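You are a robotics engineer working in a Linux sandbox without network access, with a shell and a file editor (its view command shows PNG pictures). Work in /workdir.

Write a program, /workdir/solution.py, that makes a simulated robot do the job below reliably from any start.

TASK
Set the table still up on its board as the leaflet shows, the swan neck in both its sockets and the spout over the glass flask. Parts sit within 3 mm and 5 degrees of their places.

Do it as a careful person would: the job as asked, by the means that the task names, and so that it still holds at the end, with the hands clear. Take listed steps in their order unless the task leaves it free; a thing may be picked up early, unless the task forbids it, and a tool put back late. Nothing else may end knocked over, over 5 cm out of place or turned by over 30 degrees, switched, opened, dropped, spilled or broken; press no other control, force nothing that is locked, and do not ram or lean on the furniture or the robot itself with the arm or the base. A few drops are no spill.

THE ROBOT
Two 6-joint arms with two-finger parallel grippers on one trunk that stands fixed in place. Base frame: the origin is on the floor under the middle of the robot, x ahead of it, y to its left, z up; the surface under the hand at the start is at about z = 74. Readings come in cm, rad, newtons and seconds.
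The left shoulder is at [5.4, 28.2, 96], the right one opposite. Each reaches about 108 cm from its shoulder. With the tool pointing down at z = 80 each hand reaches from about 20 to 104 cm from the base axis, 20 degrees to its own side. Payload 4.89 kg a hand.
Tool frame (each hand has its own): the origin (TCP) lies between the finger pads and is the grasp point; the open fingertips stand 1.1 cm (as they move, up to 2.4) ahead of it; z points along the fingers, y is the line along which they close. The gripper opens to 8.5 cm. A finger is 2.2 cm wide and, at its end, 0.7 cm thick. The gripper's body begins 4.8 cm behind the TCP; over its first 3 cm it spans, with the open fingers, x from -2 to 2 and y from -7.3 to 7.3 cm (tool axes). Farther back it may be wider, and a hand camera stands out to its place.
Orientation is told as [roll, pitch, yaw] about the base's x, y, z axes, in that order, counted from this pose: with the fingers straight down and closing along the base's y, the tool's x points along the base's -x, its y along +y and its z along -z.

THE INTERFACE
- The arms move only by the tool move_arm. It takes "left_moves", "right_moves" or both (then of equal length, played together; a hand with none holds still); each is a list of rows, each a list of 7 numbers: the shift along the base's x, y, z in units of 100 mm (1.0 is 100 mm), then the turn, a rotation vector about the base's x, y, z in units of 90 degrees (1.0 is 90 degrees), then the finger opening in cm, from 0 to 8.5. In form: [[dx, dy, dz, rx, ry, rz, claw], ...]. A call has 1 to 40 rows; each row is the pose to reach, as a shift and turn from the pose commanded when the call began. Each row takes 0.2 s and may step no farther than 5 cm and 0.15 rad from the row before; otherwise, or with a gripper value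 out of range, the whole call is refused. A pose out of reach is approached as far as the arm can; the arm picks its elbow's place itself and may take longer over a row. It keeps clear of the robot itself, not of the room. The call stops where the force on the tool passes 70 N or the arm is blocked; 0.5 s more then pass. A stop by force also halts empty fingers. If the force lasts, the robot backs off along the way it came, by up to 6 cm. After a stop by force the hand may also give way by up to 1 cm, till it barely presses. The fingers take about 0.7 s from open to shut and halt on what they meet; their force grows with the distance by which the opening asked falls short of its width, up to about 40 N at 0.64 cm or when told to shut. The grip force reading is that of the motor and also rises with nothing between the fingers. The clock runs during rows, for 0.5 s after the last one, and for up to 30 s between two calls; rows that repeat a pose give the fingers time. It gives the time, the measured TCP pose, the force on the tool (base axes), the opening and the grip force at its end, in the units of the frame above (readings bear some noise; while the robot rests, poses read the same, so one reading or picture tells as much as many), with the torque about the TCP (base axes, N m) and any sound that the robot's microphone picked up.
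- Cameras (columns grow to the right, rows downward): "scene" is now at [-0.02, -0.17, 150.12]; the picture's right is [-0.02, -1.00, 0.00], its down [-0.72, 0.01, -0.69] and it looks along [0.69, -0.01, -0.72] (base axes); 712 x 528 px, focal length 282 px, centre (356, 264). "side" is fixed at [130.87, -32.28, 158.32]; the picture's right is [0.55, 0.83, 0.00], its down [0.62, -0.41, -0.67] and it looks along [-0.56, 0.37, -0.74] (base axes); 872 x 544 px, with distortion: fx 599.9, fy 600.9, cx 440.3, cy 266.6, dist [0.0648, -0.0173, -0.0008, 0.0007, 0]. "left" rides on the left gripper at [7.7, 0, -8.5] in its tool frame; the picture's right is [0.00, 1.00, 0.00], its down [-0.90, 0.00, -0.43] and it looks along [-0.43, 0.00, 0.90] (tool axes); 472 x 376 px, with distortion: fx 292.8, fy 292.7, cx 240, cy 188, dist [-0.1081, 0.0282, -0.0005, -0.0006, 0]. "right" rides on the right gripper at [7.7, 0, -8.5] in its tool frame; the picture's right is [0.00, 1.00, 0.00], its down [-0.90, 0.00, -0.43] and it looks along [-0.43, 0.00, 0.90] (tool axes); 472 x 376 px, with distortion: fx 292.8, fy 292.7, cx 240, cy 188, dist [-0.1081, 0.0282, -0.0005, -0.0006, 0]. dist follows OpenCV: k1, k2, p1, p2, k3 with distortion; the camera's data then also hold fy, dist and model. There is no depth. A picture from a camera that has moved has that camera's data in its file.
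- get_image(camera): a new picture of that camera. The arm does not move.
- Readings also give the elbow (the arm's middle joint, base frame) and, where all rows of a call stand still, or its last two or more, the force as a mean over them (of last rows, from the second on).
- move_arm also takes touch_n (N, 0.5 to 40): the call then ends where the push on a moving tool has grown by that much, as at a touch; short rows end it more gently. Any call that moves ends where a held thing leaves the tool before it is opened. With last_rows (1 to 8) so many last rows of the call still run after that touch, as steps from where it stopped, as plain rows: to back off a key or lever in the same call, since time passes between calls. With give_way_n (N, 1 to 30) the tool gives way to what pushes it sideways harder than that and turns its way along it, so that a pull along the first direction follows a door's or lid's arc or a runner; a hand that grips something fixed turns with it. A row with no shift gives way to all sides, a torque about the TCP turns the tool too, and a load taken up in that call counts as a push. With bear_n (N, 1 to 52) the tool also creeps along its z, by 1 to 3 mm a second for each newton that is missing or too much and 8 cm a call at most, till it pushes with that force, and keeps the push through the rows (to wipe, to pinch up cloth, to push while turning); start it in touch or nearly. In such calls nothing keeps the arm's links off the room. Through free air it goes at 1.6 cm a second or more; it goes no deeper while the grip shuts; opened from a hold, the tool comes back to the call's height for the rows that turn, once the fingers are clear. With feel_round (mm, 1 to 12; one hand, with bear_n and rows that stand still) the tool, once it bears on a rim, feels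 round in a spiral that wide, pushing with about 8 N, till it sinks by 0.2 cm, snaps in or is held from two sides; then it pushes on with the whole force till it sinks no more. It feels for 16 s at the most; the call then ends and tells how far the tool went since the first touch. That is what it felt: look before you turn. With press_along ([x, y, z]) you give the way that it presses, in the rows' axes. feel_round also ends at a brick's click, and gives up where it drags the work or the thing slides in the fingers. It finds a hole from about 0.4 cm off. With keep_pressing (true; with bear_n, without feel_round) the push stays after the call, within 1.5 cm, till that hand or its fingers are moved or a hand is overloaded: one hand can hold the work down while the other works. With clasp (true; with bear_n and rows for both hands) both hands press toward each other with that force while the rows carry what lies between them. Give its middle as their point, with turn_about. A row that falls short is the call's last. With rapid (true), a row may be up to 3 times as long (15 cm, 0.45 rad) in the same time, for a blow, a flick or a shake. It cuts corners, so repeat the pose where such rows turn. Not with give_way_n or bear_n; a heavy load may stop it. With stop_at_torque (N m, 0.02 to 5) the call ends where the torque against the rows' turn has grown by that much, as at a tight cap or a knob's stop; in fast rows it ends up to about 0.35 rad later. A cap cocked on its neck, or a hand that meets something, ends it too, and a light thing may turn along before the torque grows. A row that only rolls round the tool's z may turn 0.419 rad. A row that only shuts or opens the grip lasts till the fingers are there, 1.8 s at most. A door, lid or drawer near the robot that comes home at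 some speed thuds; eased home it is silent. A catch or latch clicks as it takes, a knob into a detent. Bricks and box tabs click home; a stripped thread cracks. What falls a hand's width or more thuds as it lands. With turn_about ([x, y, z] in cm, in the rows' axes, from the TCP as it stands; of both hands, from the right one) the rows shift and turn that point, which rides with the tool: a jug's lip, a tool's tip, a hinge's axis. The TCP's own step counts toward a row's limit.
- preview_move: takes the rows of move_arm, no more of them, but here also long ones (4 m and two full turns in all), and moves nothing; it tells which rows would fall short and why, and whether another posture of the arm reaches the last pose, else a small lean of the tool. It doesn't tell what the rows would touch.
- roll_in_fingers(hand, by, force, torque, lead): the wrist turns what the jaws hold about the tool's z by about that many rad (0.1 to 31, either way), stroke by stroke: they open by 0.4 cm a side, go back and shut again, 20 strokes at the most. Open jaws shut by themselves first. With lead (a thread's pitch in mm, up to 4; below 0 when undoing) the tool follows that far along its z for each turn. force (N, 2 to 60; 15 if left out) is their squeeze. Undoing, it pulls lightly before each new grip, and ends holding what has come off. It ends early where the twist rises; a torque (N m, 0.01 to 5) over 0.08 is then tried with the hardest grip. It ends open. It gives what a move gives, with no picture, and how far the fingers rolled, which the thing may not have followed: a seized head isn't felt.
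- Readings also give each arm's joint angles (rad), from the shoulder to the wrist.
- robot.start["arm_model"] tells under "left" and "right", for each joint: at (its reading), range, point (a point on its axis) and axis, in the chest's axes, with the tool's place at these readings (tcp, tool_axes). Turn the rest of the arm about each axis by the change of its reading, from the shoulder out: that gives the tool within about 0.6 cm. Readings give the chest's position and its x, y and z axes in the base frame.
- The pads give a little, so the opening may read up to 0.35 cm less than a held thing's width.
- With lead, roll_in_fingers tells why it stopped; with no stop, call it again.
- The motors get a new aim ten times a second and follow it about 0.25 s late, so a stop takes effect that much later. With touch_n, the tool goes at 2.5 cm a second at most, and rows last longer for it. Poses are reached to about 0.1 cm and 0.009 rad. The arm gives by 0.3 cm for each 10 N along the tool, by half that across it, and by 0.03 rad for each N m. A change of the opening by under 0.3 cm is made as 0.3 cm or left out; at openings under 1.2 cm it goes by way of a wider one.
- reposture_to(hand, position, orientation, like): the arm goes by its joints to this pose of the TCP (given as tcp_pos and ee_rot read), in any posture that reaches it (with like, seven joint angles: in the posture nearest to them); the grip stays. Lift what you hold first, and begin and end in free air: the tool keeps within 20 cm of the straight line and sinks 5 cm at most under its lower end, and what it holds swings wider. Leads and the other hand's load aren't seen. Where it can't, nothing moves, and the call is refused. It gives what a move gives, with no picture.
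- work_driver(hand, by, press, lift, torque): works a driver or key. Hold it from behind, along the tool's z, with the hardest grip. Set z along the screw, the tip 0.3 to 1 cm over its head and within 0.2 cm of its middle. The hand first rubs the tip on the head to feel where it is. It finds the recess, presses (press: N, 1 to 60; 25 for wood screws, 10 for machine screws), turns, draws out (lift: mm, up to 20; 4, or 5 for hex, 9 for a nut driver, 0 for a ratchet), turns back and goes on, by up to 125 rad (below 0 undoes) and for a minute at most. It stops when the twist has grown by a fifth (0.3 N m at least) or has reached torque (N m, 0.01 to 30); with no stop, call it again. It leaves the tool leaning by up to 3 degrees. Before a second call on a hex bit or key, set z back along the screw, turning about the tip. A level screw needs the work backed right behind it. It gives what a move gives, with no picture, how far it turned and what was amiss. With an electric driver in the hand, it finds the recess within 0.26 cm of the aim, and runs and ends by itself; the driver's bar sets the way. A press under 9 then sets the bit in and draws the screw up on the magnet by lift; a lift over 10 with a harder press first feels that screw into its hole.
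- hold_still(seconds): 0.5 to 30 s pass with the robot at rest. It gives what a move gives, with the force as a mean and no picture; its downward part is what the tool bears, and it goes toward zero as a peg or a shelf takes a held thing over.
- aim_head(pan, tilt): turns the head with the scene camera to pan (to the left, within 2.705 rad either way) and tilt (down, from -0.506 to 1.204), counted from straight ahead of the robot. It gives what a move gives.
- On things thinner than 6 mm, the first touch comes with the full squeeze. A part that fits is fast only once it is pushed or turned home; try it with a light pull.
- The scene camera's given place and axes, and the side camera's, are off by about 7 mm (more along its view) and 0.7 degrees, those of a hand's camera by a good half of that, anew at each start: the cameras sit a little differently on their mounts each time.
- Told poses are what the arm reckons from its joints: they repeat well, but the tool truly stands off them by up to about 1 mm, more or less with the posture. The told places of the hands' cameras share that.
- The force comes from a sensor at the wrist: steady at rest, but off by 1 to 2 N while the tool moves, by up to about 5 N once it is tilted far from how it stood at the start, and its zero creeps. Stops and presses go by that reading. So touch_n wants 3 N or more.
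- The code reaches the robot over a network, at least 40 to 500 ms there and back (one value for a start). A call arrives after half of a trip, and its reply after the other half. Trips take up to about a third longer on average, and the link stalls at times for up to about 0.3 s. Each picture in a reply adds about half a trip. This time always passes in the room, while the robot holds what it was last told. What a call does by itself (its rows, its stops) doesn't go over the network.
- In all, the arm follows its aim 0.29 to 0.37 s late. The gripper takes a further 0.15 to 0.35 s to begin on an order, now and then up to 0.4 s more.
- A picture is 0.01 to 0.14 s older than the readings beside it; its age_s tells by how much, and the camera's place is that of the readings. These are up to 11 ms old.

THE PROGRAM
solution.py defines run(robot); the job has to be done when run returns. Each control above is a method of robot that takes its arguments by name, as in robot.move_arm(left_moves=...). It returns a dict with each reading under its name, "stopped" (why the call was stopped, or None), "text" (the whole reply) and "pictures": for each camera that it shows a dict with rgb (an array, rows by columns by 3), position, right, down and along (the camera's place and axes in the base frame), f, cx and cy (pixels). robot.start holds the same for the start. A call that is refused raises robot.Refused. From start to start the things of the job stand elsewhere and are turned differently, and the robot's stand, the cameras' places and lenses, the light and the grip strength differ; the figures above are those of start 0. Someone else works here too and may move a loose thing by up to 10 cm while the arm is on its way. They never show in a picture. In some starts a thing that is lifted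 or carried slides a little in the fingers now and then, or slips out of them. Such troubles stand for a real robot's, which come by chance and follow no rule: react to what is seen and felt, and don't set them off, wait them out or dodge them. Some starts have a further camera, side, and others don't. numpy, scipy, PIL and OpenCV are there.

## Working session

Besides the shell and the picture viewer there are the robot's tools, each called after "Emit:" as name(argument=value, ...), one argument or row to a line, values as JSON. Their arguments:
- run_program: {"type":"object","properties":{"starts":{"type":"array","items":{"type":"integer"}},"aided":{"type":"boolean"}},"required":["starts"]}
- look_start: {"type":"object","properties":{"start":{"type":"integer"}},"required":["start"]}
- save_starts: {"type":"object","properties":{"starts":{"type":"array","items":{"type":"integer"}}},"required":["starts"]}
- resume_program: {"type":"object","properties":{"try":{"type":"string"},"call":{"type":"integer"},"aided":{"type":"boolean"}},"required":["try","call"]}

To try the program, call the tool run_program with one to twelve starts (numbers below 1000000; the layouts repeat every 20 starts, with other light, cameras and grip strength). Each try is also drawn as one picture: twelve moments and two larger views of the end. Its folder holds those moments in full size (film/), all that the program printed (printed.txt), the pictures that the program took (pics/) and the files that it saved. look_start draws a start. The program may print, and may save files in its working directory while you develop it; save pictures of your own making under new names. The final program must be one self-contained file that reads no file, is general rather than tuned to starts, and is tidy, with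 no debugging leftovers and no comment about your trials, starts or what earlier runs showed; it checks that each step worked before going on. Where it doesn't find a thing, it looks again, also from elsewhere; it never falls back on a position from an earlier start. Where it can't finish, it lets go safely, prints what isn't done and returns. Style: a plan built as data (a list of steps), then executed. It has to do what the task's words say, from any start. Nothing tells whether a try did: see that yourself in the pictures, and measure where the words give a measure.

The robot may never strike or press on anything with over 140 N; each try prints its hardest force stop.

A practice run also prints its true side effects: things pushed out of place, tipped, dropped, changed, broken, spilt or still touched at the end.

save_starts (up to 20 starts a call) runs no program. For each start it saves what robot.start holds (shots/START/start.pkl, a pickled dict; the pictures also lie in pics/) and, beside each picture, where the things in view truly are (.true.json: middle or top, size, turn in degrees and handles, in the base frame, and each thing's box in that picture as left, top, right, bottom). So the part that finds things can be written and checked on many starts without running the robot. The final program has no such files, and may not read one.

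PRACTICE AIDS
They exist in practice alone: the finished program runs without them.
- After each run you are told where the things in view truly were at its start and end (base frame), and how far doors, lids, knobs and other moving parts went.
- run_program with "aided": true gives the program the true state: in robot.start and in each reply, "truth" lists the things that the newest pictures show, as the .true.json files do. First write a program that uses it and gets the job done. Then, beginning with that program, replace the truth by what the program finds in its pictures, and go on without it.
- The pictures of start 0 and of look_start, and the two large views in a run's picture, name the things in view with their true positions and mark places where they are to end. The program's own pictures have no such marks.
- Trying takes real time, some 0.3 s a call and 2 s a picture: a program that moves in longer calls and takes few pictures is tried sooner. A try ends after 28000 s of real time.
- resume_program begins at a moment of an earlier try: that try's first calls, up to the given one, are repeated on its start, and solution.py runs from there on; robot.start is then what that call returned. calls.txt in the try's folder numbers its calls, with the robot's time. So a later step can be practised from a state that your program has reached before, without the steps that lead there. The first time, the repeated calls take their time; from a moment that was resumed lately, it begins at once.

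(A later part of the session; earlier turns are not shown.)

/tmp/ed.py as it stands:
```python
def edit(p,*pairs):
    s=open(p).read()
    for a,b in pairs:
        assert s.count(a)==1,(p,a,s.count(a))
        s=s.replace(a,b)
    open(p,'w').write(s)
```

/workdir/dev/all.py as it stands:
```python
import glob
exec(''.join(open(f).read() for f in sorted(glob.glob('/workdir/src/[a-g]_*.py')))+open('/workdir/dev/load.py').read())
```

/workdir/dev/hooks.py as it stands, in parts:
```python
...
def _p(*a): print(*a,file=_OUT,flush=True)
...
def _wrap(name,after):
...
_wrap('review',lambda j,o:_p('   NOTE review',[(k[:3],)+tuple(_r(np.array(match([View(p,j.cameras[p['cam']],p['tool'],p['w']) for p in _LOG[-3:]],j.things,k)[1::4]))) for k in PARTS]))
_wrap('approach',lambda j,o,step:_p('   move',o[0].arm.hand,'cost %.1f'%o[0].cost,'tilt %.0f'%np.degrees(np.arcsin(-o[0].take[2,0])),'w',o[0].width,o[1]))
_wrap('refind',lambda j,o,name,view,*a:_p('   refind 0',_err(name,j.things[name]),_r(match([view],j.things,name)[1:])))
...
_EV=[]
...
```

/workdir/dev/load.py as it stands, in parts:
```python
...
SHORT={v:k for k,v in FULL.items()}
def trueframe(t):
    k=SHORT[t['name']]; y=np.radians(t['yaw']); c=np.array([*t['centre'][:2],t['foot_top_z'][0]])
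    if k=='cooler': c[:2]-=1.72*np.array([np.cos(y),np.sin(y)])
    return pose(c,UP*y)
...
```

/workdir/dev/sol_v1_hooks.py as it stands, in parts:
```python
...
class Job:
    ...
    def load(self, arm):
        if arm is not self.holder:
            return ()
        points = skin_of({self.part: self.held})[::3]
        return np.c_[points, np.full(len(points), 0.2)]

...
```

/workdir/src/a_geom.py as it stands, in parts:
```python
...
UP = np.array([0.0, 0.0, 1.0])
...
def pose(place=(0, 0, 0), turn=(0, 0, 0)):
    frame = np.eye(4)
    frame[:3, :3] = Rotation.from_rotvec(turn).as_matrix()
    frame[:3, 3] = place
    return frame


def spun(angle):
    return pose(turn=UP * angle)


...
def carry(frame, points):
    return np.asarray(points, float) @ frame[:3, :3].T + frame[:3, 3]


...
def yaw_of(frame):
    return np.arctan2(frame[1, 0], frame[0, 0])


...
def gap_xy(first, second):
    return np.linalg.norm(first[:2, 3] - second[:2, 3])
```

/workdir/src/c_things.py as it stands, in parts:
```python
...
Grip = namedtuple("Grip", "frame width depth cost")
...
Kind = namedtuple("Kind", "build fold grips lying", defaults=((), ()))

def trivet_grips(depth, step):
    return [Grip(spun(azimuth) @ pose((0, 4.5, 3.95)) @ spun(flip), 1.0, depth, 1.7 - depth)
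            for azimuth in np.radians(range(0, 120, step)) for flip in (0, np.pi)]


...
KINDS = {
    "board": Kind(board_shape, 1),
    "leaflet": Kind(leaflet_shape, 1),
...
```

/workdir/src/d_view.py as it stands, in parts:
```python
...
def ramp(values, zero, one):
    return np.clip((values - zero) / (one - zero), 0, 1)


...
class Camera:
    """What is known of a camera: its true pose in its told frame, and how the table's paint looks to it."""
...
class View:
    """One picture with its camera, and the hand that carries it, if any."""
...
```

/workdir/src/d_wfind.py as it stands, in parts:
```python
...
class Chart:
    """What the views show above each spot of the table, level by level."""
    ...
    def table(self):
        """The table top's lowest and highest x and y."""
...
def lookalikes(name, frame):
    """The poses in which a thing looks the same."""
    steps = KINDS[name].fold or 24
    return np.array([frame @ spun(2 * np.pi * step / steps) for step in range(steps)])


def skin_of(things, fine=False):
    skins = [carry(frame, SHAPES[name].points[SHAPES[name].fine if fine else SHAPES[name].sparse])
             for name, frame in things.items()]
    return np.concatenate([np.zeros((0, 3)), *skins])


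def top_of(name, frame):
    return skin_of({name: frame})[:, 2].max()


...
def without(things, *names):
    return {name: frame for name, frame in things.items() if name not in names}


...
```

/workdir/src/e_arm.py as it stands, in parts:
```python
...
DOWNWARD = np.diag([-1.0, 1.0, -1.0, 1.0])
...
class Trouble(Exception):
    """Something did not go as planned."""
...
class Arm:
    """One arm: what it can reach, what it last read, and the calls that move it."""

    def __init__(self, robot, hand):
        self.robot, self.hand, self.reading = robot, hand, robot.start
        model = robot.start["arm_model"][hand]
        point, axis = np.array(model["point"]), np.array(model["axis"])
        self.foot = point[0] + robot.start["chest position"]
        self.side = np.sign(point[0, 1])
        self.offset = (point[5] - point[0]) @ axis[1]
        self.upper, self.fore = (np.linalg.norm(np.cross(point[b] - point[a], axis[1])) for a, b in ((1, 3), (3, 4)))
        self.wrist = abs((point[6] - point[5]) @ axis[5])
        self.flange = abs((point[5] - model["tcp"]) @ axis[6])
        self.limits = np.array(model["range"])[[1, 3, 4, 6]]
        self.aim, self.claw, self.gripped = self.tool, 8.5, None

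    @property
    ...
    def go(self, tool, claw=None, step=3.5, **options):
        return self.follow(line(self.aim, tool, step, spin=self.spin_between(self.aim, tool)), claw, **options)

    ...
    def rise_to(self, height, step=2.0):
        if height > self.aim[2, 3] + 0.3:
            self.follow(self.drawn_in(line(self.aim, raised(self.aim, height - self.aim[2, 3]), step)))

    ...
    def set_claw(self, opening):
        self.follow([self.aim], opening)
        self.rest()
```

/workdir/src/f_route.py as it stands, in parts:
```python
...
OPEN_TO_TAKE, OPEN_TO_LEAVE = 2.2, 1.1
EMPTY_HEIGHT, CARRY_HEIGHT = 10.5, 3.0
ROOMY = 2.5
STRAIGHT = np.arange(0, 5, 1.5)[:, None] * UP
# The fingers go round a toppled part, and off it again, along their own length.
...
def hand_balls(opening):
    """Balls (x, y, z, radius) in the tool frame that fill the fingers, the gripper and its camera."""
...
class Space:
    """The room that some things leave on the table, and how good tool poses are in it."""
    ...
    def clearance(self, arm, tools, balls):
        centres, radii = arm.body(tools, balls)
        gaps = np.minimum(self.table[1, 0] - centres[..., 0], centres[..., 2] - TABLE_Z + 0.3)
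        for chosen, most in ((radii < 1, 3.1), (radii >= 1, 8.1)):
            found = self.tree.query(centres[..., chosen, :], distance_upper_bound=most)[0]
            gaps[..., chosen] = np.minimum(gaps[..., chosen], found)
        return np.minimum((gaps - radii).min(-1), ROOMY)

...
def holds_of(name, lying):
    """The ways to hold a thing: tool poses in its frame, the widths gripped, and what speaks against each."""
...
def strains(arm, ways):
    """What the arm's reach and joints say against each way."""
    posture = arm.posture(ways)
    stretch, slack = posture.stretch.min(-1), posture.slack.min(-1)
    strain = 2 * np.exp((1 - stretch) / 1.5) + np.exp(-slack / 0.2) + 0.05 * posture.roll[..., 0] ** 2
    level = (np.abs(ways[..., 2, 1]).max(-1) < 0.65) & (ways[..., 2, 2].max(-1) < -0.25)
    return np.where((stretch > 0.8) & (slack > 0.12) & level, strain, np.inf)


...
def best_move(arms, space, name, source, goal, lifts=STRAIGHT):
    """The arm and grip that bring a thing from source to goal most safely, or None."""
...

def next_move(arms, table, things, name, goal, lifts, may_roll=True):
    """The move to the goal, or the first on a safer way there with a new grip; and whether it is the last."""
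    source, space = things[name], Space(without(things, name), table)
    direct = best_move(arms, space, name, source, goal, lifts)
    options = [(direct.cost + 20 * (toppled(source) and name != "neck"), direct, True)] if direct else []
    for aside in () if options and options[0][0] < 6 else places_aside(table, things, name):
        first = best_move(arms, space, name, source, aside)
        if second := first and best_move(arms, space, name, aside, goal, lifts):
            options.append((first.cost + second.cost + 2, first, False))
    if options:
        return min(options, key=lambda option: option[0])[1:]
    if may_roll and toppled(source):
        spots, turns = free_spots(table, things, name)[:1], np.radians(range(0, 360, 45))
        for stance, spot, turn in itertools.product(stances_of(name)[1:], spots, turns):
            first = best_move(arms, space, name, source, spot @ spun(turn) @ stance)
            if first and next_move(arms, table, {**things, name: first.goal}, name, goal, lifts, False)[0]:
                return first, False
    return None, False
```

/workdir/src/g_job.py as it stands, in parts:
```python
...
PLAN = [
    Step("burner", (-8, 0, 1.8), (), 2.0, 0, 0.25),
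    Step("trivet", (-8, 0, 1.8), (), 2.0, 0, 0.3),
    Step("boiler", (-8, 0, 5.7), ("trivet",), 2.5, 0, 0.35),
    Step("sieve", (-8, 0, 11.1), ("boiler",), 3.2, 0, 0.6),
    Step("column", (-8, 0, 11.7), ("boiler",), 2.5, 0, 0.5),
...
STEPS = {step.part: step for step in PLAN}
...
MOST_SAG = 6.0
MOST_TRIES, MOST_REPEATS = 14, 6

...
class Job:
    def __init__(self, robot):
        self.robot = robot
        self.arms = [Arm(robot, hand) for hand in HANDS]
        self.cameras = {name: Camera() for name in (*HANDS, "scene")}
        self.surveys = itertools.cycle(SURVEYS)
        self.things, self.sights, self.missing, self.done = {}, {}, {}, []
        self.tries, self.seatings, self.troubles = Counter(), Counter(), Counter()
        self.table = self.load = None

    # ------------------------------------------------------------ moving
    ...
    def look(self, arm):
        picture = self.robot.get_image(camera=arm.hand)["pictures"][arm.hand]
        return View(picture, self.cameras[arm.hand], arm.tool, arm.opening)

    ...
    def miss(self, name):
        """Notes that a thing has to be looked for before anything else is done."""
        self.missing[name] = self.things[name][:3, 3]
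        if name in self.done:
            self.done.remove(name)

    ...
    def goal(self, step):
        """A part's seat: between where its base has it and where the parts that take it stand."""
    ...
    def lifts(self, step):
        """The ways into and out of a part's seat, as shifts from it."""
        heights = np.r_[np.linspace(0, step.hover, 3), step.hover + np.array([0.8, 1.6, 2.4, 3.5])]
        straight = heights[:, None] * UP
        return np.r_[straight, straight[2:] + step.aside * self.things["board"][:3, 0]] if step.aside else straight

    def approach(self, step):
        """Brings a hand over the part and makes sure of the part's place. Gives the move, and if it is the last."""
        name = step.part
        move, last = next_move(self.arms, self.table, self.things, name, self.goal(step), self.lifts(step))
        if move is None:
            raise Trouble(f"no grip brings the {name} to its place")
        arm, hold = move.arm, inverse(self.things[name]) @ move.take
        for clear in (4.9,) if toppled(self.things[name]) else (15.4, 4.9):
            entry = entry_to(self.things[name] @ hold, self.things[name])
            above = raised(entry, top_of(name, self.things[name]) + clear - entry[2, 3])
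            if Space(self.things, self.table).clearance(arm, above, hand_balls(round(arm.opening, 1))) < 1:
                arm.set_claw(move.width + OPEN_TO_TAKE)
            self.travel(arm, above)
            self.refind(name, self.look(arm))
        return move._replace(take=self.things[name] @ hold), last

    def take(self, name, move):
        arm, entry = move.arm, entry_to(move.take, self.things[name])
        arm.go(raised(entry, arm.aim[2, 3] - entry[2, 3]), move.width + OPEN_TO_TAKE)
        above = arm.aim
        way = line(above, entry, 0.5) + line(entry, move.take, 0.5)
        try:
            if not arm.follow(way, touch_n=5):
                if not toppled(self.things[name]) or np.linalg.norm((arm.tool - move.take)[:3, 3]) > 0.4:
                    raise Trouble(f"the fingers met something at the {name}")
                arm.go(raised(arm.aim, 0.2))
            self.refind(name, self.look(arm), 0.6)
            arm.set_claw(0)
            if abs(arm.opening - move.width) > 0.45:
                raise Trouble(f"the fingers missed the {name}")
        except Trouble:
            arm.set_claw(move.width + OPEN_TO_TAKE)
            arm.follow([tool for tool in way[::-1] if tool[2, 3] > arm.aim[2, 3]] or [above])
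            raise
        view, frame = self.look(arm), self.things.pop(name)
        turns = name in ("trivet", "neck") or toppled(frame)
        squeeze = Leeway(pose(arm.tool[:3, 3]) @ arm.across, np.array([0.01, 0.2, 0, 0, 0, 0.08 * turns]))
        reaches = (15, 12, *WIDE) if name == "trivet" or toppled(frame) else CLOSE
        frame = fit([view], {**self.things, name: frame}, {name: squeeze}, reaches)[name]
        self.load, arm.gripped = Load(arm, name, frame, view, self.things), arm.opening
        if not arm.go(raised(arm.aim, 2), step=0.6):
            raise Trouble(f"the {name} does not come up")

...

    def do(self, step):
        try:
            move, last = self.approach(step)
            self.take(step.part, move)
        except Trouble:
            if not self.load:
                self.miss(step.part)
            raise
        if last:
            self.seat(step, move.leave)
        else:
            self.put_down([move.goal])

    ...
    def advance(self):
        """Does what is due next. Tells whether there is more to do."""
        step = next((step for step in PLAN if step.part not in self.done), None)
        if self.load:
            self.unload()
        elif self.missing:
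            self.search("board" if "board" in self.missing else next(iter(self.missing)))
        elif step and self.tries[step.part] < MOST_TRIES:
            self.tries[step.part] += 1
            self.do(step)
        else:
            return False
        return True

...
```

```bash
cd /workdir; cat dev/load.py | head -50; cat > /tmp/t35.py <<'E'
import sys; A=sys.argv; __name__='x'
exec(open('/workdir/dev/ov.py').read())
class R: pass
def layout(k):
    r=R(); r.start=pickle.load(open(f'shots/{k}/start.pkl','rb')); job=Job(r); T={}
    for f in glob.glob(f'shots/{k}/pics/*.true.json'):
        for t in json.load(open(f))['things']:
            if t['name'] in SHORT: T[SHORT[t['name']]]=trueframe(t)
    job.table=Chart([View(r.start['pictures']['scene'],Camera())]).table()
    return job,T
if len(A)>1:
  rng=np.random.default_rng(0)
  for k in eval(A[1]):
    job,T=layout(k); out=[]; job.things=dict(T); t0=time.time()
    for st in PLAN:
        if st.part not in T: out.append(st.part[:3]+' ?'); job.things[st.part]=job.things['board']@pose(st.seat); continue
        m,last=next_move(job.arms,job.table,job.things,st.part,job.goal(st),job.lifts(st))
        out.append('%s %s'%(st.part[:3],'NONE' if m is None else '%.1f%s'%(m.cost,'' if last else '*')))
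        job.things[st.part]=job.things['board']@pose(st.seat)
    print(k,T['board'][:2,3].round(0),round(np.degrees(yaw_of(T['board']))),' '.join(out),'%.0fs'%(time.time()-t0),flush=True)
E
python /tmp/t35.py 'range(20)'
```

```text
import pickle,glob,json,sys,time,os
sys.path.insert(0,'/workdir/dev'); from show import sheet
FULL=dict(burner='spirit burner',sieve='brass sieve',trivet='iron trivet',boiler='copper boiler',column='copper column',dome='onion dome',flask='glass flask',cooler='copper cooler',neck='swan neck pipe',rest='pipe rest',board='still board',leaflet='leaflet')
SHORT={v:k for k,v in FULL.items()}
def trueframe(t):
    k=SHORT[t['name']]; y=np.radians(t['yaw']); c=np.array([*t['centre'][:2],t['foot_top_z'][0]])
    if k=='cooler': c[:2]-=1.72*np.array([np.cos(y),np.sin(y)])
    return pose(c,UP*y)
def layout(s):
    T={}
    for f in glob.glob(f'/workdir/shots/{s%20}/pics/*.true.json'):
        for t in json.load(open(f))['things']:
            if t['name'] in SHORT: T[SHORT[t['name']]]=trueframe(t)
    return T
SURV={int(d.split('start')[1]):d for d in glob.glob('/workdir/runs/00[678]_start*')}
def survey(s): return pickle.load(open(SURV[s]+'/shots.pkl','rb'))
0 [ 84. -11.] -172 bur 4.1 tri 2.6 boi 0.6 sie 2.0 col 2.8 dom 1.3 fla 3.2 coo 0.2 nec 0.9 7s
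1 [72. 12.] 91 bur 2.4 tri 0.9 boi 0.1 sie 1.5 col 0.6 dom 0.1 fla 3.3 coo 0.3 nec 0.8 9s
2 [84. -4.] -169 bur 4.5 tri 1.5 boi 0.8 sie 2.2 col 1.9 dom 1.6 fla 3.2 coo 0.2 nec 0.7 11s
3 [76.  4.] 1 bur 2.4 tri 0.9 boi 0.1 sie 1.5 col 0.6 dom 0.1 fla 4.3 coo 0.6 nec 0.4 10s
4 [81. -3.] -167 bur 4.3 tri 1.4 boi 0.8 sie 2.1 col 1.5 dom 1.4 fla 3.2 coo 0.1 nec 0.6 8s
5 [ 92. -12.] -171 bur 4.8 tri 2.4 boi 1.7 sie 2.9 col 2.9 dom 2.2 fla 3.2 coo 0.3 nec 1.3 5s
6 [79.  9.] -89 bur 2.4 tri 0.9 boi 0.1 sie 1.5 col 0.6 dom 0.1 fla 3.3 coo 0.3 nec 1.8 10s
7 [89.  4.] 20 bur 2.4 tri 0.9 boi 0.2 sie 1.7 col 0.7 dom 0.4 fla 11.6 coo 3.1 nec 1.5 11s
8 [71. -9.] 6 bur 2.4 tri 0.9 boi 0.1 sie 1.5 col 0.6 dom 0.1 fla 3.3 coo 0.4 nec 0.2 11s
9 [ 69. -14.] -10 bur 2.4 tri 0.9 boi 0.1 sie 1.5 col 0.5 dom 0.1 fla 3.2 coo 0.5 nec 0.2 11s
10 [71.  4.] -96 bur 2.4 tri 0.9 boi 0.1 sie 1.5 col 0.6 dom 0.1 fla 3.3 coo 0.3 nec 0.5 12s
11 [65.  2.] -83 bur 2.4 tri 0.9 boi 0.1 sie 1.5 col 0.6 dom 0.1 fla 3.2 coo 0.4 nec 0.3 12s
12 [71. -3.] -86 bur 2.4 tri 0.9 boi 0.1 sie 1.5 col 0.6 dom 0.1 fla 3.3 coo 0.2 nec 0.4 10s
13 [83. -1.] -100 bur 2.5 tri 0.9 boi 0.2 sie 1.7 col 0.7 dom 0.4 fla 3.2 coo 2.9 nec 1.2 8s
14 [67. -1.] -97 bur 2.4 tri 0.9 boi 0.1 sie 1.5 col 0.6 dom 0.1 fla 3.2 coo 0.2 nec 0.3 15s
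15 [78. -4.] -171 bur 3.5 tri 1.2 boi 0.6 sie 2.1 col 1.3 dom 0.9 fla 5.5 coo 0.2 nec 0.5 4s
16 [82. -5.] 96 bur 2.4 tri 1.5 boi 0.2 sie 1.5 col 1.6 dom 0.2 fla 4.8 coo 0.8 nec 1.0 7s
17 [77.  5.] 163 bur 2.7 tri 1.0 boi 0.3 sie 1.7 col 0.8 dom 0.8 fla 3.2 coo 0.2 nec 0.8 12s
18 [66. -1.] -93 bur 2.4 tri 0.9 boi 0.2 sie 1.5 col 0.6 dom 0.1 fla 3.3 coo 0.2 nec 0.4 12s
19 [77. -2.] 170 bur 2.9 tri 1.1 boi 0.5 sie 1.8 col 0.9 dom 0.8 fla 3.2 coo 0.2 nec 0.5 11s
```

```bash
cd /workdir; cat > /tmp/t36.py <<'E'
import sys; A0=sys.argv[:]; sys.argv=sys.argv[:1]; exec(open('/tmp/t35.py').read())
job,T0=layout(7)
TILTS=np.radians(eval(A0[1])); holds_of.cache_clear(); mode=A0[2]
n='flask'; st=STEPS[n]; H,W,C=holds_of(n,False)
for x in (86,88,90,92,94):
  row=[]
  for y,yaw in itertools.product((0,10),(-20,0,20)):
    B=pose((x,y,74),UP*np.radians(yaw)); T=job.things={'board':B,**{s.part:B@pose(s.seat) for s in PLAN[:0 if 'e' in mode else 6]}}
    sp=Space(T,job.table); goal=job.goal(st); L=lookalikes(n,goal); lifts=job.lifts(st)
    ways=np.stack([pose(l)@L@H[:,None] for l in lifts],2); best=(-9,)
    for a in job.arms:
      for h in range(len(H)):
        s=strains(a,ways[h]); ok=np.isfinite(s)
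        if not ok.any(): continue
        g=np.array([sp.clearance(a,ways[h,ok],hand_balls(o)) for o in (W[h],W[h]+1.1)])
        if 's' in mode: g[0,:,3:7]=9; g[1,:,7:]=9
        g=g.min((0,2)); k=g.argmax(); t=ways[h,ok][k]
        best=max(best,(g[k],W[h],np.degrees(np.arcsin(-t[0,2,0])),np.degrees(yaw_of(t[0]@DOWNWARD))-yaw))
    row.append('%5.2f w%.0f t%3.0f y%4.0f'%best if len(best)>1 else '      none        ')
  print(x,' | '.join(row),flush=True)
E
python /tmp/t36.py '[0, 8, 15, 21, 27, 34, 41, -12, -22, -32]' x; echo sep;  python /tmp/t36.py '[0, 8, 15, 21, 27, 34, 41, -12, -22, -32]' s; echo more; python /tmp/t36.py '[15, 21, 24,27,30, 34, 41,48,55,62, -22,-27, -32,-40,-48]' s; echo empty;  python /tmp/t36.py '[15, 21, 24,27,30, 34, 41,48,55,62, -22,-27, -32,-40,-48]' se
```

```text
86  0.25 w2 t 27 y   0 | -0.24 w2 t 27 y -15 |  0.25 w2 t 27 y  -0 |  0.24 w2 t 21 y   0 |  0.24 w2 t 21 y   0 |  0.40 w2 t 15 y   0
88 -0.26 w2 t 27 y  15 | -0.34 w2 t-32 y 135 | -0.24 w2 t 27 y -15 |  0.24 w2 t 21 y   0 |  0.24 w2 t 21 y   0 |  0.25 w2 t 27 y  -0
90 -0.35 w2 t 34 y  45 | -0.37 w2 t 41 y  45 | -0.35 w2 t 34 y -45 | -0.37 w2 t 41 y -45 | -0.24 w2 t 27 y -15 |  0.25 w2 t 27 y  -0
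92 -0.35 w2 t 34 y  45 |       none         | -0.35 w2 t 34 y -45 | -0.48 w2 t 41 y -30 | -0.35 w2 t 34 y -45 | -0.24 w2 t 27 y -15
94 -0.37 w2 t 41 y  45 |       none         | -0.37 w2 t 41 y -45 | -2.21 w2 t 41 y -15 | -0.48 w2 t 41 y -30 | -0.34 w2 t-32 y 135
sep
86  0.25 w2 t 27 y   0 | -0.23 w2 t 27 y -15 |  0.25 w2 t 27 y  -0 |  0.24 w2 t 21 y   0 |  0.24 w2 t 21 y   0 |  0.40 w2 t 15 y   0
88 -0.24 w2 t 27 y  15 | -0.34 w2 t-32 y 135 | -0.23 w2 t 27 y -15 |  0.24 w2 t 21 y   0 |  0.24 w2 t 21 y   0 |  0.25 w2 t 27 y  -0
90 -0.35 w2 t 34 y  45 | -0.36 w2 t 41 y  45 | -0.34 w2 t 34 y -45 | -0.37 w2 t 41 y -45 | -0.23 w2 t 27 y -15 |  0.25 w2 t 27 y  -0
92 -0.35 w2 t 34 y  45 |       none         | -0.34 w2 t 34 y -45 | -0.48 w2 t 41 y -30 | -0.34 w2 t 34 y -45 | -0.23 w2 t 27 y -15
94 -0.36 w2 t 41 y  45 |       none         | -0.37 w2 t 41 y -45 | -2.21 w2 t 41 y -15 | -0.48 w2 t 41 y -30 | -0.34 w2 t-32 y 135
more
86  0.25 w2 t-27 y 180 | -0.23 w2 t 27 y -15 |  0.25 w2 t-27 y-180 |  0.24 w2 t 21 y   0 |  0.24 w2 t 21 y   0 |  0.40 w2 t 15 y   0
88 -0.24 w2 t-27 y 195 | -0.33 w2 t 55 y -30 | -0.23 w2 t 27 y -15 |  0.24 w2 t 21 y   0 |  0.24 w2 t 21 y   0 |  0.25 w2 t-27 y-180
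90 -0.33 w2 t 55 y -30 | -0.33 w2 t 55 y -30 | -0.33 w2 t 55 y -30 | -0.33 w2 t 55 y -30 | -0.23 w2 t 27 y -15 |  0.25 w2 t-27 y-180
92 -0.34 w2 t 55 y  30 | -0.33 w2 t 55 y -30 | -0.33 w2 t 55 y -30 | -0.33 w2 t 55 y -30 | -0.33 w2 t 55 y -30 | -0.23 w2 t 27 y -15
94 -0.34 w2 t 55 y  30 | -0.33 w2 t 55 y -30 | -0.33 w2 t 55 y -30 | -0.33 w2 t 55 y -30 | -0.33 w2 t 55 y -30 | -0.33 w2 t 55 y -30
empty
86  0.25 w2 t-27 y 180 |  0.25 w2 t-27 y 180 |  0.25 w2 t-27 y-180 |  0.25 w2 t 27 y   0 |  0.25 w2 t 27 y   0 |  0.40 w2 t 15 y   0
88  0.25 w2 t 41 y   0 |  0.25 w2 t 41 y   0 |  0.25 w2 t 41 y   0 |  0.25 w2 t 27 y   0 |  0.25 w2 t 27 y   0 |  0.25 w2 t-27 y-180
90  0.25 w2 t 41 y   0 |  0.25 w2 t 41 y   0 |  0.25 w2 t 41 y   0 |  0.25 w2 t 27 y   0 |  0.25 w2 t 27 y   0 |  0.25 w2 t-27 y-180
92 -0.26 w2 t 55 y   0 | -0.26 w2 t 55 y   0 | -0.26 w2 t 55 y   0 |  0.25 w2 t 41 y   0 |  0.25 w2 t 41 y   0 |  0.25 w2 t 41 y   0
94 -0.34 w2 t 55 y  30 | -0.33 w2 t 55 y -30 | -0.33 w2 t 55 y -30 |  0.25 w2 t 41 y   0 |  0.25 w2 t 41 y   0 |  0.25 w2 t 41 y   0
```

```bash
cd /workdir; cat > /tmp/t37.py <<'E'
import sys; A0=sys.argv[:]; sys.argv=sys.argv[:1]; exec(open('/tmp/t35.py').read())
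job,T0=layout(7); rng=np.random.default_rng(int(A0[1])); rows=[]
for i in range(45):
    x,y,yaw=rng.uniform(80,97),rng.uniform(-14,14),rng.choice([0,0,0,90,180,-90])+rng.uniform(-22,22)
    B=pose((x,y,74),UP*np.radians(yaw)); T=job.things={'board':B}; out=[]
    for st in PLAN:
        goal=B@pose(st.seat); src=min((pose((62,s*22,74+(1.4 if st.part=='neck' else 0)),UP*yaw_of(B)) for s in (-1,1)),key=lambda f:gap_xy(f,goal))
        m=best_move(job.arms,Space(T,job.table),st.part,src,goal,job.lifts(st)) if st.part not in('sieve','column') else 0
        if m!=0: out.append('%s %4s'%(st.part[:3],'NONE' if m is None else '%.1f'%m.cost))
        T[st.part]=goal
    d=lambda p:min(np.linalg.norm((carry(B,p)-a.foot)[:2]) for a in job.arms)
    print('%.1f %.1f'%(d((11,0,0)),d((-8,0,0))),'(%.0f %.0f %.0f)'%(x,y,yaw),*out,flush=True)
E
(python /tmp/t37.py 1 > /tmp/o1 & python /tmp/t37.py 2 > /tmp/o2; wait); cat /tmp/o1 /tmp/o2 | awk '($1>90||$2>92)' | sort -n
```

```text
77.8 95.2 (89 12 183) bur  4.6 tri  1.6 boi  1.0 dom  1.8 fla  3.2 coo  0.2 nec  0.8
77.9 96.1 (86 -5 188) bur  4.6 tri  1.8 boi  1.2 dom  1.8 fla  3.2 coo  0.2 nec  0.8
79.4 97.3 (86 -2 187) bur  4.6 tri  2.0 boi  1.3 dom  1.9 fla  3.2 coo  0.2 nec  0.9
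80.1 98.8 (90 7 167) bur  4.7 tri  2.4 boi  1.7 dom  2.2 fla  3.2 coo  0.2 nec  1.1
80.6 97.0 (87 0 196) bur  4.6 tri  1.9 boi  1.3 dom  1.9 fla  3.2 coo  0.3 nec  1.2
80.6 98.8 (92 -12 184) bur  4.7 tri  2.4 boi  1.7 dom  2.2 fla  3.2 coo  0.3 nec  1.1
80.6 99.3 (90 6 166) bur  4.7 tri  2.5 boi  1.8 dom  2.4 fla  3.2 coo  0.3 nec  1.1
81.5 95.9 (89 -8 162) bur  4.6 tri  1.7 boi  1.1 dom  1.8 fla  3.2 coo  0.2 nec  1.3
81.6 98.8 (88 -0 185) bur  4.6 tri  2.4 boi  1.7 dom  2.2 fla  3.2 coo  0.3 nec  1.2
83.5 99.9 (90 0 200) bur  4.6 tri  2.6 boi  1.9 dom  2.4 fla  3.2 coo  0.5 nec  1.7
83.7 100.8 (93 8 184) bur  4.7 tri  2.9 boi  2.1 dom  2.6 fla  3.2 coo  0.4 nec  1.7
83.9 101.8 (96 -13 178) bur  4.8 tri  3.5 boi  2.5 dom  2.9 fla  3.2 coo  0.4 nec  1.7
84.1 99.8 (94 -12 165) bur  4.6 tri  2.6 boi  1.8 dom  2.4 fla  3.2 coo  0.4 nec  1.8
84.5 102.8 (96 -12 183) bur  5.1 tri  4.8 boi  2.7 dom  3.5 fla  3.2 coo  0.5 nec  1.8
84.5 103.3 (94 5 166) bur  5.5 tri  5.1 boi  3.0 dom  4.0 fla  3.2 coo  0.5 nec  1.8
85.5 100.1 (94 -9 162) bur  4.6 tri  2.7 boi  1.9 dom  2.4 fla  3.3 coo  0.5 nec  2.1
86.8 104.3 (96 5 180) bur  5.7 tri  5.4 boi  3.7 dom NONE fla  3.3 coo  0.7 nec  2.4
86.8 95.0 (91 8 95) bur  4.5 tri  1.6 boi  1.0 dom  1.8 fla  3.4 coo  0.6 nec  3.6
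88.2 106.1 (96 -1 189) bur NONE tri  6.9 boi NONE dom NONE fla  3.5 coo  0.8 nec  2.8
90.2 104.6 (97 3 201) bur  5.8 tri  5.5 boi  3.9 dom NONE fla  3.9 coo  1.1 nec  3.3
90.2 83.8 (86 1 -68) bur  2.4 tri  0.9 boi  0.2 dom  0.3 fla  4.6 coo  0.7 nec  1.0
90.4 93.7 (92 1 -100) bur  4.5 tri  1.4 boi  0.8 dom  1.6 fla  4.4 coo  0.9 nec  5.1
90.5 98.3 (95 4 104) bur  4.6 tri  2.2 boi  1.6 dom  2.1 fla  4.4 coo  0.9 nec  5.5
91.4 86.9 (89 11 -98) bur  2.6 tri  1.0 boi  0.3 dom  0.6 fla  4.4 coo  0.6 nec  4.2
91.6 73.1 (82 -14 8) bur  2.4 tri  0.9 boi  0.1 dom  0.1 fla  4.8 coo  0.9 nec  0.2
92.2 84.9 (88 5 -74) bur  2.4 tri  0.9 boi  0.2 dom  0.3 fla  5.9 coo  0.9 nec  1.3
92.5 73.5 (82 -12 21) bur  2.4 tri  0.9 boi  0.1 dom  0.1 fla  5.1 coo  0.9 nec  0.2
92.5 76.4 (82 -8 -8) bur  2.4 tri  0.9 boi  0.1 dom  0.1 fla  5.2 coo  1.0 nec  0.3
93.0 74.0 (83 13 -17) bur  2.4 tri  0.9 boi  0.1 dom  0.1 fla  5.1 coo  1.0 nec  0.2
93.2 91.4 (92 9 -103) bur  4.0 tri  1.2 boi  0.5 dom  1.3 fla  4.7 coo  1.0 nec NONE
93.3 75.7 (81 -6 3) bur  2.4 tri  0.9 boi  0.1 dom  0.1 fla  5.3 coo  1.0 nec  0.2
93.4 74.8 (80 -6 14) bur  2.4 tri  0.9 boi  0.1 dom  0.1 fla  5.2 coo  1.0 nec  0.2
93.4 92.3 (93 -13 -69) bur  4.3 tri  1.2 boi  0.7 dom  1.4 fla  6.8 coo  1.0 nec NONE
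93.7 94.3 (94 1 86) bur  4.5 tri  1.5 boi  0.9 dom  1.7 fla  6.1 coo  1.2 nec NONE
94.0 80.0 (84 -7 -19) bur  2.4 tri  0.9 boi  0.1 dom  0.2 fla  6.0 coo  1.2 nec  0.5
94.2 76.2 (83 -9 5) bur  2.4 tri  0.9 boi  0.1 dom  0.1 fla  5.5 coo  1.1 nec  0.2
94.8 80.8 (84 -6 -18) bur  2.4 tri  0.9 boi  0.1 dom  0.2 fla  6.7 coo  1.3 nec  0.5
95.9 77.4 (83 -7 11) bur  2.4 tri  0.9 boi  0.1 dom  0.1 fla  6.6 coo  1.2 nec  0.3
96.5 81.7 (89 13 20) bur  2.4 tri  0.9 boi  0.2 dom  0.2 fla  8.0 coo  1.7 nec  0.6
96.5 90.8 (93 1 -70) bur  4.0 tri  1.1 boi  0.5 dom  1.3 fla  6.9 coo  1.5 nec  2.8
96.6 77.8 (84 7 -16) bur  2.4 tri  0.9 boi  0.1 dom  0.1 fla  7.9 coo  1.3 nec  0.3
96.6 80.4 (83 -0 -3) bur  2.4 tri  0.9 boi  0.1 dom  0.2 fla  8.4 coo  1.6 nec  0.5
96.6 82.9 (85 2 21) bur  2.4 tri  0.9 boi  0.2 dom  0.2 fla  8.3 coo  1.6 nec  0.7
97.1 81.2 (85 -0 20) bur  2.4 tri  0.9 boi  0.1 dom  0.2 fla  8.8 coo  1.7 nec  0.5
97.4 91.9 (95 10 -91) bur  4.1 tri  1.2 boi  0.6 dom  1.4 fla  6.0 coo  1.6 nec NONE
97.5 79.2 (87 -11 6) bur  2.4 tri  0.9 boi  0.1 dom  0.2 fla  8.5 coo  1.6 nec  0.4
98.3 82.3 (86 1 -22) bur  2.4 tri  0.9 boi  0.2 dom  0.2 fla 11.6 coo  2.0 nec  0.6
99.0 81.0 (85 -2 14) bur  2.4 tri  0.9 boi  0.1 dom  0.2 fla NONE coo  1.8 nec  0.5
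99.3 82.7 (88 -5 -5) bur  2.4 tri  0.9 boi  0.2 dom  0.2 fla NONE coo  1.9 nec  0.6
99.5 80.7 (87 -6 15) bur  2.4 tri  0.9 boi  0.1 dom  0.2 fla NONE coo  1.8 nec  0.5
99.5 84.2 (87 1 11) bur  2.4 tri  0.9 boi  0.2 dom  0.3 fla NONE coo  2.0 nec  0.8
99.7 85.5 (91 9 20) bur  2.5 tri  0.9 boi  0.2 dom  0.4 fla NONE coo  2.1 nec  1.1
100.0 82.4 (87 -1 13) bur  2.4 tri  0.9 boi  0.2 dom  0.2 fla NONE coo  2.0 nec  0.6
100.0 84.5 (88 2 10) bur  2.4 tri  0.9 boi  0.2 dom  0.3 fla NONE coo  2.0 nec  0.9
100.1 81.6 (89 8 -9) bur  2.4 tri  0.9 boi  0.1 dom  0.2 fla NONE coo  1.9 nec  0.5
100.5 82.0 (90 -12 5) bur  2.4 tri  0.9 boi  0.2 dom  0.2 fla NONE coo  2.0 nec  0.5
101.4 83.8 (90 -7 0) bur  2.4 tri  0.9 boi  0.2 dom  0.3 fla NONE coo  2.3 nec  0.8
101.4 84.4 (92 10 6) bur  2.4 tri  0.9 boi  0.2 dom  0.3 fla NONE coo  2.3 nec  0.8
101.5 85.4 (93 -12 -14) bur  2.5 tri  0.9 boi  0.2 dom  0.4 fla NONE coo  2.6 nec  1.0
101.9 83.3 (89 -5 13) bur  2.4 tri  0.9 boi  0.2 dom  0.2 fla NONE coo  2.3 nec  0.7
102.7 83.8 (90 -6 18) bur  2.4 tri  0.9 boi  0.2 dom  0.3 fla NONE coo  2.7 nec  0.7
104.3 85.3 (94 -11 20) bur  2.5 tri  0.9 boi  0.2 dom  0.4 fla NONE coo  3.0 nec  0.9
105.4 88.4 (96 9 7) bur  2.9 tri  1.0 boi  0.4 dom  0.8 fla NONE coo  3.4 nec  1.4
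106.8 88.4 (94 -3 21) bur  2.8 tri  1.0 boi  0.4 dom  0.8 fla NONE coo  4.2 nec  1.3
107.0 90.1 (94 -0 -7) bur  3.8 tri  1.1 boi  0.5 dom  1.1 fla NONE coo  4.8 nec  1.7
```

```bash
cd /workdir; cat /tmp/ed.py; grep -n "def ramp" -A4 src/*.py; sed -n 205,415p src/d_wfind.py
```

```text
def edit(p,*pairs):
    s=open(p).read()
    for a,b in pairs:
        assert s.count(a)==1,(p,a,s.count(a))
        s=s.replace(a,b)
    open(p,'w').write(s)
src/d_view.py:8:def ramp(values, zero, one):
src/d_view.py-9-    return np.clip((values - zero) / (one - zero), 0, 1)
src/d_view.py-10-
src/d_view.py-11-
src/d_view.py-12-def sample(image, pixels):
            break
        best, frame = found, found.frame
    return best


def lookalikes(name, frame):
    """The poses in which a thing looks the same."""
    steps = KINDS[name].fold or 24
    return np.array([frame @ spun(2 * np.pi * step / steps) for step in range(steps)])


def skin_of(things, fine=False):
    skins = [carry(frame, SHAPES[name].points[SHAPES[name].fine if fine else SHAPES[name].sparse])
             for name, frame in things.items()]
    return np.concatenate([np.zeros((0, 3)), *skins])


def top_of(name, frame):
    return skin_of({name: frame})[:, 2].max()


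def apart(name, first, second):
    """How far any point of a thing lies apart in two poses."""
    return np.linalg.norm(skin_of({name: first}) - skin_of({name: second}), axis=1).max()


def without(things, *names):
    return {name: frame for name, frame in things.items() if name not in names}


def overlaps(name, frame, things):
    """Whether a thing at this pose would share its footprint with one of the things."""
    others = skin_of(things)
    gaps, _ = cKDTree(others[others[:, 2] > TABLE_Z + 0.1, :2]).query(skin_of({name: frame})[:, :2])
    return (gaps < 0.5).mean() > 0.2


def identify(chart, things, names, least=0.22):
    """Finds the named things upright on the spots that the known things leave free; surest first."""
    options = []
    for name in names:
        spots = (poses for poses in itertools.islice(chart.guesses(name), 25) if not overlaps(name, poses[0], things))
        options += [(name, settled(chart.views, things, name, poses)) for poses in itertools.islice(spots, 5)]
    found = {}
    for name, option in sorted(options, key=lambda pair: -pair[1].score):
        if name not in found and option.score > least and not overlaps(name, option.frame, {**things, **found}):
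            found[name] = option.frame
    return found


@lru_cache
def stances_of(name):
    """The likeliest poses in which a part can rest on a flat top at the origin."""
    shape, stances = SHAPES[name], [np.eye(4)]
    middle = shape.points[shape.fine].mean(0)
    planes = ConvexHull(shape.points[shape.sparse] - middle).equations
    feet = -planes[:, :3] * planes[:, 3:]
    stable = planes[(feet @ planes[:, :3].T + planes[:, 3]).max(1) < 0.02]
    for *down, depth in stable[np.argsort(-stable[:, 3])]:
        ups = np.array([stance[2, :3] for stance in stances])
        if (lookalikes(name, np.eye(4))[:, :3, :3] @ down @ ups.T).min() > -np.cos(0.5):
            turn = pose(turn=Rotation.align_vectors([-UP], [down])[0].as_rotvec())
            stances.append(pose(-depth * UP) @ turn @ pose(-middle))
    return stances[:5]


def beyond_board(board, points):
    """How far points lie outside the board's outline."""
    return (np.abs(carry(inverse(board), points)[..., :2]) - (14.5, 6.5)).max(-1)


def neck_guesses(chart, things):
    """Poses of the neck along which the views show copper that none of the things accounts for."""
    spots = chart.spots[:, :, None] + np.arange(0, 28, CELL)[:, None] * UP
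    known = skin_of({name: frame for name, frame in things.items() if SHAPES[name].stuff[0] == METAL}, fine=True)
    total = 0
    for view in chart.views:
        free, pixels = np.ones(view.size[::-1], np.float32), view.project(known)
        free[tuple(np.round(pixels[view.within(pixels)]).astype(int).T[::-1])] = 0
        layers = np.dstack([ramp(view.stuffs[..., METAL], 0.4, 0.9), view.stuffs[..., UNSEEN]])
        pixels = view.project(spots.reshape(len(spots), -1, 3))
        total += sample(layers * cv2.erode(free, np.ones((5, 5)))[..., None], pixels) * view.within(pixels)[..., None]
    copper = np.pad((total[..., 0] / (total[..., 1] + 0.4)).reshape(spots.shape[:3]) ** 2, 20)
    copper = ndimage.maximum_filter(copper, 2) + copper
    middle = np.mean(NECK_RUN, 0)
    turns = Rotation.random(6000, random_state=0)
    cells = np.round((NECK_LINE - middle) @ turns.inv().as_matrix() / CELL).astype(int)
    offsets = cells @ (np.array(copper.strides) // copper.itemsize)
    options = []
    for seed in np.argsort(-copper.ravel())[:1500]:
        scores = copper.ravel()[seed + offsets].mean(1)
        place = spots[0, 0, 0] + CELL * (np.array(np.unravel_index(seed, copper.shape)) - 20)
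        options.append((scores.max(), pose(place, turns[scores.argmax()].as_rotvec()) @ pose(-middle)))
    chosen = []
    for _, frame in sorted(options, key=lambda option: -option[0]):
        if len(chosen) < 12 and all(apart("neck", frame, other) > 1.5 for other in chosen):
            chosen.append(frame)
    return [[frame] for frame in chosen]


def bedded(views, things, name, frame):
    """A part's pose laid flat on the table in its nearest stance, unless the views speak against that."""
    middle, ups = carry(frame, SHAPES[name].middle), [frame[:3, :3] @ stance[2, :3] for stance in stances_of(name)]
    turn = Rotation.align_vectors([UP], [max(ups, key=lambda up: up[2])])[0].as_rotvec()
    level = pose(middle, turn) @ pose(-middle) @ frame
    level = raised(level, TABLE_Z - skin_of({name: level}, fine=True)[:, 2].min())
    if apart(name, level, frame) > 1.4:
        return frame
    flat, free = settled(views, things, name, [level]), match(views, {**things, name: frame}, name)
    return flat.frame if flat.edges > 0.85 * free.edges else frame


def identify_fallen(chart, things, name):
    """Finds a part in any pose on the table or the board, by edges that the other things don't account for."""
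    views, solid = chart.views, cKDTree(skin_of(without(things, "board"), fine=True))
    known = [cKDTree(np.concatenate([np.zeros((1, 2))] + [view.project(paired[0]) for other in things
                                                          if (paired := view.edges(other, things, 0.5))]))
             for view in views]

    def possible(frame, give):
        skin = skin_of({name: frame})
        floor = TABLE_Z + BOARD_TOP * (beyond_board(things["board"], skin) < -give)
        return (solid.query(skin)[0] < 0.3).mean() < 0.12 and (skin[:, 2] - floor).min() > -0.6

    def evidence(frame):
        total = 0
        for view, tree in zip(views, known):
            if paired := view.edges(name, {**things, name: frame}, 1.5):
                total += (agreement(*paired[2:]) - 0.3)[tree.query(view.project(paired[0]))[0] > 2].sum()
        return total

    guesses = neck_guesses(chart, things) if name == "neck" else []
    for stance, height in () if guesses else itertools.product(stances_of(name), (0, BOARD_TOP)):
        spots = (poses for poses in chart.guesses(name, raised(stance, height)) if possible(poses[0], 2)
                 and not (height and beyond_board(things["board"], carry(poses[0], SHAPES[name].middle)) > 1.5))
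        guesses += itertools.islice(spots, 4)
    options = [settled(views, things, name, poses, WIDEST, height=0.5, lean=0.15) for poses in guesses]
    merits = [evidence(option.frame) * ramp(option.score, 0, 0.3) * possible(option.frame, 0.5) for option in options]
    if max(merits, default=0) < 40:
        return {}
    frame = options[np.argmax(merits)].frame
    if name == "neck":
        frame = refined(views, things, name, frame, carry(frame, SHAPES[name].middle)).frame
    return {name: bedded(views, things, name, frame)}


def askew(name, seat):
    """Ways in which a part may sit badly: the neck leaning in its sockets, another part caught on a rim."""
    if name == "neck":
        high, low = np.add(NECK_ENDS, 1.2 * UP)
        return [seat @ pose(low, unit(high - low) * lean) @ pose(-low) for lean in (-0.24, -0.12, 0.12, 0.24)]
    return [raised(seat, 0.8) @ pose(turn=0.3 * spun(way)[:3, 0]) for way in np.radians(range(0, 360, 60))]


def find_seated(views, things, name, seats):
    """The best match of a part at one of the seats: upright, or askew where that shows clearly better."""
    upright = settled(views, things, name, seats, shift=0.7, turn=0.1)
    guesses = [frame for seat in seats for frame in (seat, *askew(name, seat))]
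    leaning = settled(views, things, name, guesses, shift=0.7, turn=0.1, height=0.4, lean=0.1)
    return leaning if leaning.edges > 1.15 * upright.edges else upright


def identify_neck(chart, things):
    """Finds the pipe rest, and the neck if it stands on it."""
    found = identify(chart, things, ["rest"])
    if found:
        turned = [found["rest"] @ spun(turn) for turn in (0, np.pi)]
        neck = find_seated(chart.views, things, "neck", [raised(rest, NECK_ON_REST) for rest in turned])
        if neck.score > 0.3:
            rest = min(turned, key=lambda frame: np.linalg.norm(turn_between(frame, neck.frame)))
            found = {"rest": rest, "neck": neck.frame}
    return found


def mark_match(views, things, name, frame):
    return match(views, {**things, name: frame, MARKS[name]: frame}, MARKS[name])


def aim_mark(views, things, name):
    """A part's pose, turned about its axis till its mark lies where the views show it."""
    views, half = best_views(views, things[name][:3, 3], 6), 180 // KINDS[name].fold
    turned = [things[name] @ spun(turn) for turn in np.radians(range(-half, half, 2))]
    return max((mark_match(views, things, name, frame) for frame in turned), key=lambda found: found.evidence).frame


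def borne_out(views, things, name, least):
    """Whether the views show a thing's edges at its pose, those of its mark too."""
    if name in MARKS and (mark := mark_match(views, things, name, things[name])).points > 20 and mark.edges < 0.25:
        return False
    return match(views, things, name).edges > least


def recognise(views, parts):
    """Finds the things on the table, and corrects the cameras' mounts by them."""
    found = identify(Chart(views), {}, ["board", "boiler", "trivet"], least=0.1)
    if not found:
        return found
    found = fit(views, found, {name: standing(name, frame) for name, frame in found.items()}, learn=True)
    chart = Chart(views)
    for guess, *_ in itertools.islice(chart.guesses("leaflet", turns=np.radians(np.arange(-135, -45, 3))), 1):
        found.update(fit(views, {"leaflet": guess}, {"leaflet": standing("leaflet", guess)}, (14, 12, 9, 7, 5, 3)))
    found.update(identify_neck(chart, found))
    found.update(identify(chart, found, [name for name in parts if name not in (*found, "neck")]))
    leeways = {name: standing(name, frame, 0.5, 0.05) for name, frame in without(found, "leaflet").items()}
    near = [view for view in views if view.tool is not None]
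    for camera in {view.camera for view in near}:
        camera.certainty = Camera().certainty
        fit([view for view in near if view.camera is camera], found, leeways, CLOSE, learn=True)
    found.update(fit(near, found, leeways, CLOSE[2:]))
    found.update({name: aim_mark(near, found, name) for name in MARKS if name in found})
    return found
```

```bash
cd /workdir; python - <<'E'
exec(open('/tmp/ed.py').read())
edit('src/c_things.py',
('''def trivet_grips(depth, step):''','''def pedestal_grips():
    return [Grip(pose((5, 0, 7.6)) @ spun(azimuth), 6.5, 1.0, 0) for azimuth in np.radians(range(0, 360, 15))]


def trivet_grips(depth, step):'''),
('''Kind(board_shape, 1),''','''Kind(board_shape, 1, pedestal_grips()),'''))
edit('src/e_arm.py',
('''        self.aim, self.claw, self.gripped = self.tool, 8.5, None
''','''        self.aim, self.claw, self.gripped, self.balked = self.tool, 8.5, None, []
'''),
('''"""One arm: what it can reach, what it last read, and the calls that move it."""''',
 '''"""One arm: what it can reach, what it last read, the grips it was balked at, and the calls that move it."""'''))
edit('src/f_route.py',
('''    """What the arm's reach and joints say against each way."""
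    posture = arm.posture(ways)
    stretch, slack = posture.stretch.min(-1), posture.slack.min(-1)
    strain = 2 * np.exp((1 - stretch) / 1.5) + np.exp(-slack / 0.2) + 0.05 * posture.roll[..., 0] ** 2
    level = (np.abs(ways[..., 2, 1]).max(-1) < 0.65) & (ways[..., 2, 2].max(-1) < -0.25)
    return np.where((stretch > 0.8) & (slack > 0.12) & level, strain, np.inf)
''','''    """What the arm's reach and joints, a flat hand and earlier balks say against each way."""
    posture, steepness = arm.posture(ways), -ways[..., 2, 2].max(-1)
    stretch, slack = posture.stretch.min(-1), posture.slack.min(-1)
    strain = 2 * np.exp((1 - stretch) / 1.5) + np.exp(-slack / 0.2) + 0.05 * posture.roll[..., 0] ** 2
    strain += 10 * ramp(steepness, 0.62, 0.25)
    for tool in arm.balked:
        strain += 8 * (np.linalg.norm((ways[..., 0, :, :] - tool) * (1, 1, 1, 0.1), axis=(-2, -1)) < 0.4)
    level = (np.abs(ways[..., 2, 1]).max(-1) < 0.65) & (steepness > 0.25)
    return np.where((stretch > 0.8) & (slack > 0.12) & level, strain, np.inf)
'''),
('''def next_move(arms,''','''def nearer_board(arms, table, things, seat):
    """The short slide of the board, clear of the other things, that brings a seat on it nearest, or None."""
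    board, space = things["board"], Space(without(things, "board"), table)
    ways = [BOARD_SLIDE * spun(heading)[:3, 0] for heading in np.radians(range(0, 360, 15))]
    gains = [min(gap_xy(seat, pose(arm.foot)) for arm in arms)
             - min(gap_xy(pose(way) @ seat, pose(arm.foot)) for arm in arms) for way in ways]
    for gain, way in sorted(zip(gains, ways), key=lambda pair: -pair[0]):
        swept = np.concatenate([skin_of({"board": pose(share * way) @ board}) for share in (0.5, 1)])
        if gain > 1 and space.tree.query(swept)[0].min() > 0.8:
            return best_move(arms, space, "board", board, pose(way) @ board)
    return None


def next_move(arms,'''),
('''ROOMY = 2.5
''','''ROOMY, BOARD_SLIDE = 2.5, 4.2
'''))
edit('src/g_job.py',
('''    def approach(self, step):
        """Brings a hand over the part and makes sure of the part's place. Gives the move, and if it is the last."""
        name = step.part
        move, last = next_move(self.arms, self.table, self.things, name, self.goal(step), self.lifts(step))
        if move is None:
            raise Trouble(f"no grip brings the {name} to its place")
        arm, hold''','''    def seat_too_far(self, margin):
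        """The first seat that no grip would reach if the board lay this much farther off, or None."""
        things = {**self.things, "board": pose((margin, 0, 0)) @ self.things["board"]}
        for step in PLAN:
            seat = things["board"] @ pose(step.seat)
            if not next_move(self.arms, self.table, things, step.part, seat, self.lifts(step))[0]:
                return seat
            things[step.part] = seat
        return None

    def approach(self, name, move):
        """Brings a hand over a thing and makes sure of its place. Gives the move as that place has it."""
        arm, hold'''),
('''        return move._replace(take=self.things[name] @ hold), last

    def take(self, name, move):
''','''        return move._replace(take=self.things[name] @ hold)

    def grasp(self, name, move):
'''),
('''                    raise Trouble(f"the fingers met something at the {name}")
''','''                    arm.balked.append(move.take)
                    raise Trouble(f"the fingers met something at the {name}")
'''),
('''            raise
        view, frame = self.look(arm), self.things.pop(name)
''','''            raise

    def take(self, name, move):
        self.grasp(name, self.approach(name, move))
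        arm = move.arm
        view, frame = self.look(arm), self.things.pop(name)
'''),
('''    def do(self, step):
        try:
            move, last = self.approach(step)
            self.take(step.part, move)
''','''    def draw_board(self):
        """Slides the bare board nearer by its pedestal if a seat is out of reach, or at first if one nearly is."""
        seat = self.seat_too_far(1.5 if self.slides == 0 else 0)
        move = None if seat is None else nearer_board(self.arms, self.table, self.things, seat)
        self.slides = self.slides + 1 if move else MOST_SLIDES
        if move:
            try:
                self.grasp("board", self.approach("board", move))
                move.arm.go(pose((move.leave - move.take)[:3, 3]) @ move.arm.aim, step=0.3, touch_n=15)
                move.arm.set_claw(move.width + OPEN_TO_LEAVE)
                move.arm.rise_to(top_of("board", move.goal) + 5, 1.2)
                self.things["board"] = move.goal
            finally:
                self.miss("board")

    def do(self, step):
        try:
            move, last = next_move(self.arms, self.table, self.things, step.part, self.goal(step), self.lifts(step))
            if move is None:
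                raise Trouble(f"no grip brings the {step.part} to its place")
            self.take(step.part, move)
'''),
('''        elif step and self.tries''','''        elif self.slides < MOST_SLIDES:
            self.draw_board()
        elif step and self.tries'''),
('''MOST_TRIES, MOST_REPEATS = 14, 6''','''MOST_TRIES, MOST_REPEATS, MOST_SLIDES = 14, 6, 3'''),
('''        self.table = self.load = None
''','''        self.table, self.load, self.slides = None, None, 0
'''))
edit('dev/hooks.py',
('''_wrap('approach',lambda j,o,step:_p('   move',o[0].arm.hand,'cost %.1f'%o[0].cost,'tilt %.0f'%np.degrees(np.arcsin(-o[0].take[2,0])),'w',o[0].width,o[1]))''',
'''_wrap('approach',lambda j,o,*a:_p('   move',o.arm.hand,'cost %.1f'%o.cost,'tilt %.0f'%np.degrees(np.arcsin(-o.take[2,0])),'w',o.width)); _wrap('draw_board',lambda j,o:j.missing and _EV.append('DRAW'))'''))
E
cat > /tmp/t38.py <<'E'
import sys; A0=sys.argv[:]; sys.argv=sys.argv[:1]; exec(open('/tmp/t35.py').read())
for k in eval(A0[1]):
    job,T=layout(k); job.things=dict(T); t0=time.time(); s=job.seat_too_far(1.5)
    m=None if s is None else nearer_board(job.arms,job.table,T,s)
    print(k,None if s is None else s[:3,3].round(1),m and (m.arm.hand,round(m.cost,1),(m.leave-m.take)[:3,3].round(1),np.degrees(np.arcsin(-m.take[2,0]))),'%.0fs'%(time.time()-t0),flush=True)
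E
python /tmp/t38.py 'range(0,20,2)' > /tmp/o1 & python /tmp/t38.py 'range(1,20,2)' > /tmp/o2; wait; cat /tmp/o1 /tmp/o2 | sort -n
```

```text
0 None None 8s
1 None None 12s
2 None None 10s
3 None None 9s
4 None None 7s
5 None None 5s
6 None None 10s
7 [100.5   8.3  75.8] ('left', np.float64(0.8), array([-4.1,  1.1,  0. ]), np.float64(21.0)) 10s
8 None None 10s
9 None None 12s
10 None None 13s
11 None None 11s
12 None None 8s
13 None None 7s
14 None None 16s
15 None None 4s
16 None None 5s
17 None None 12s
18 None None 11s
19 None None 11s
```

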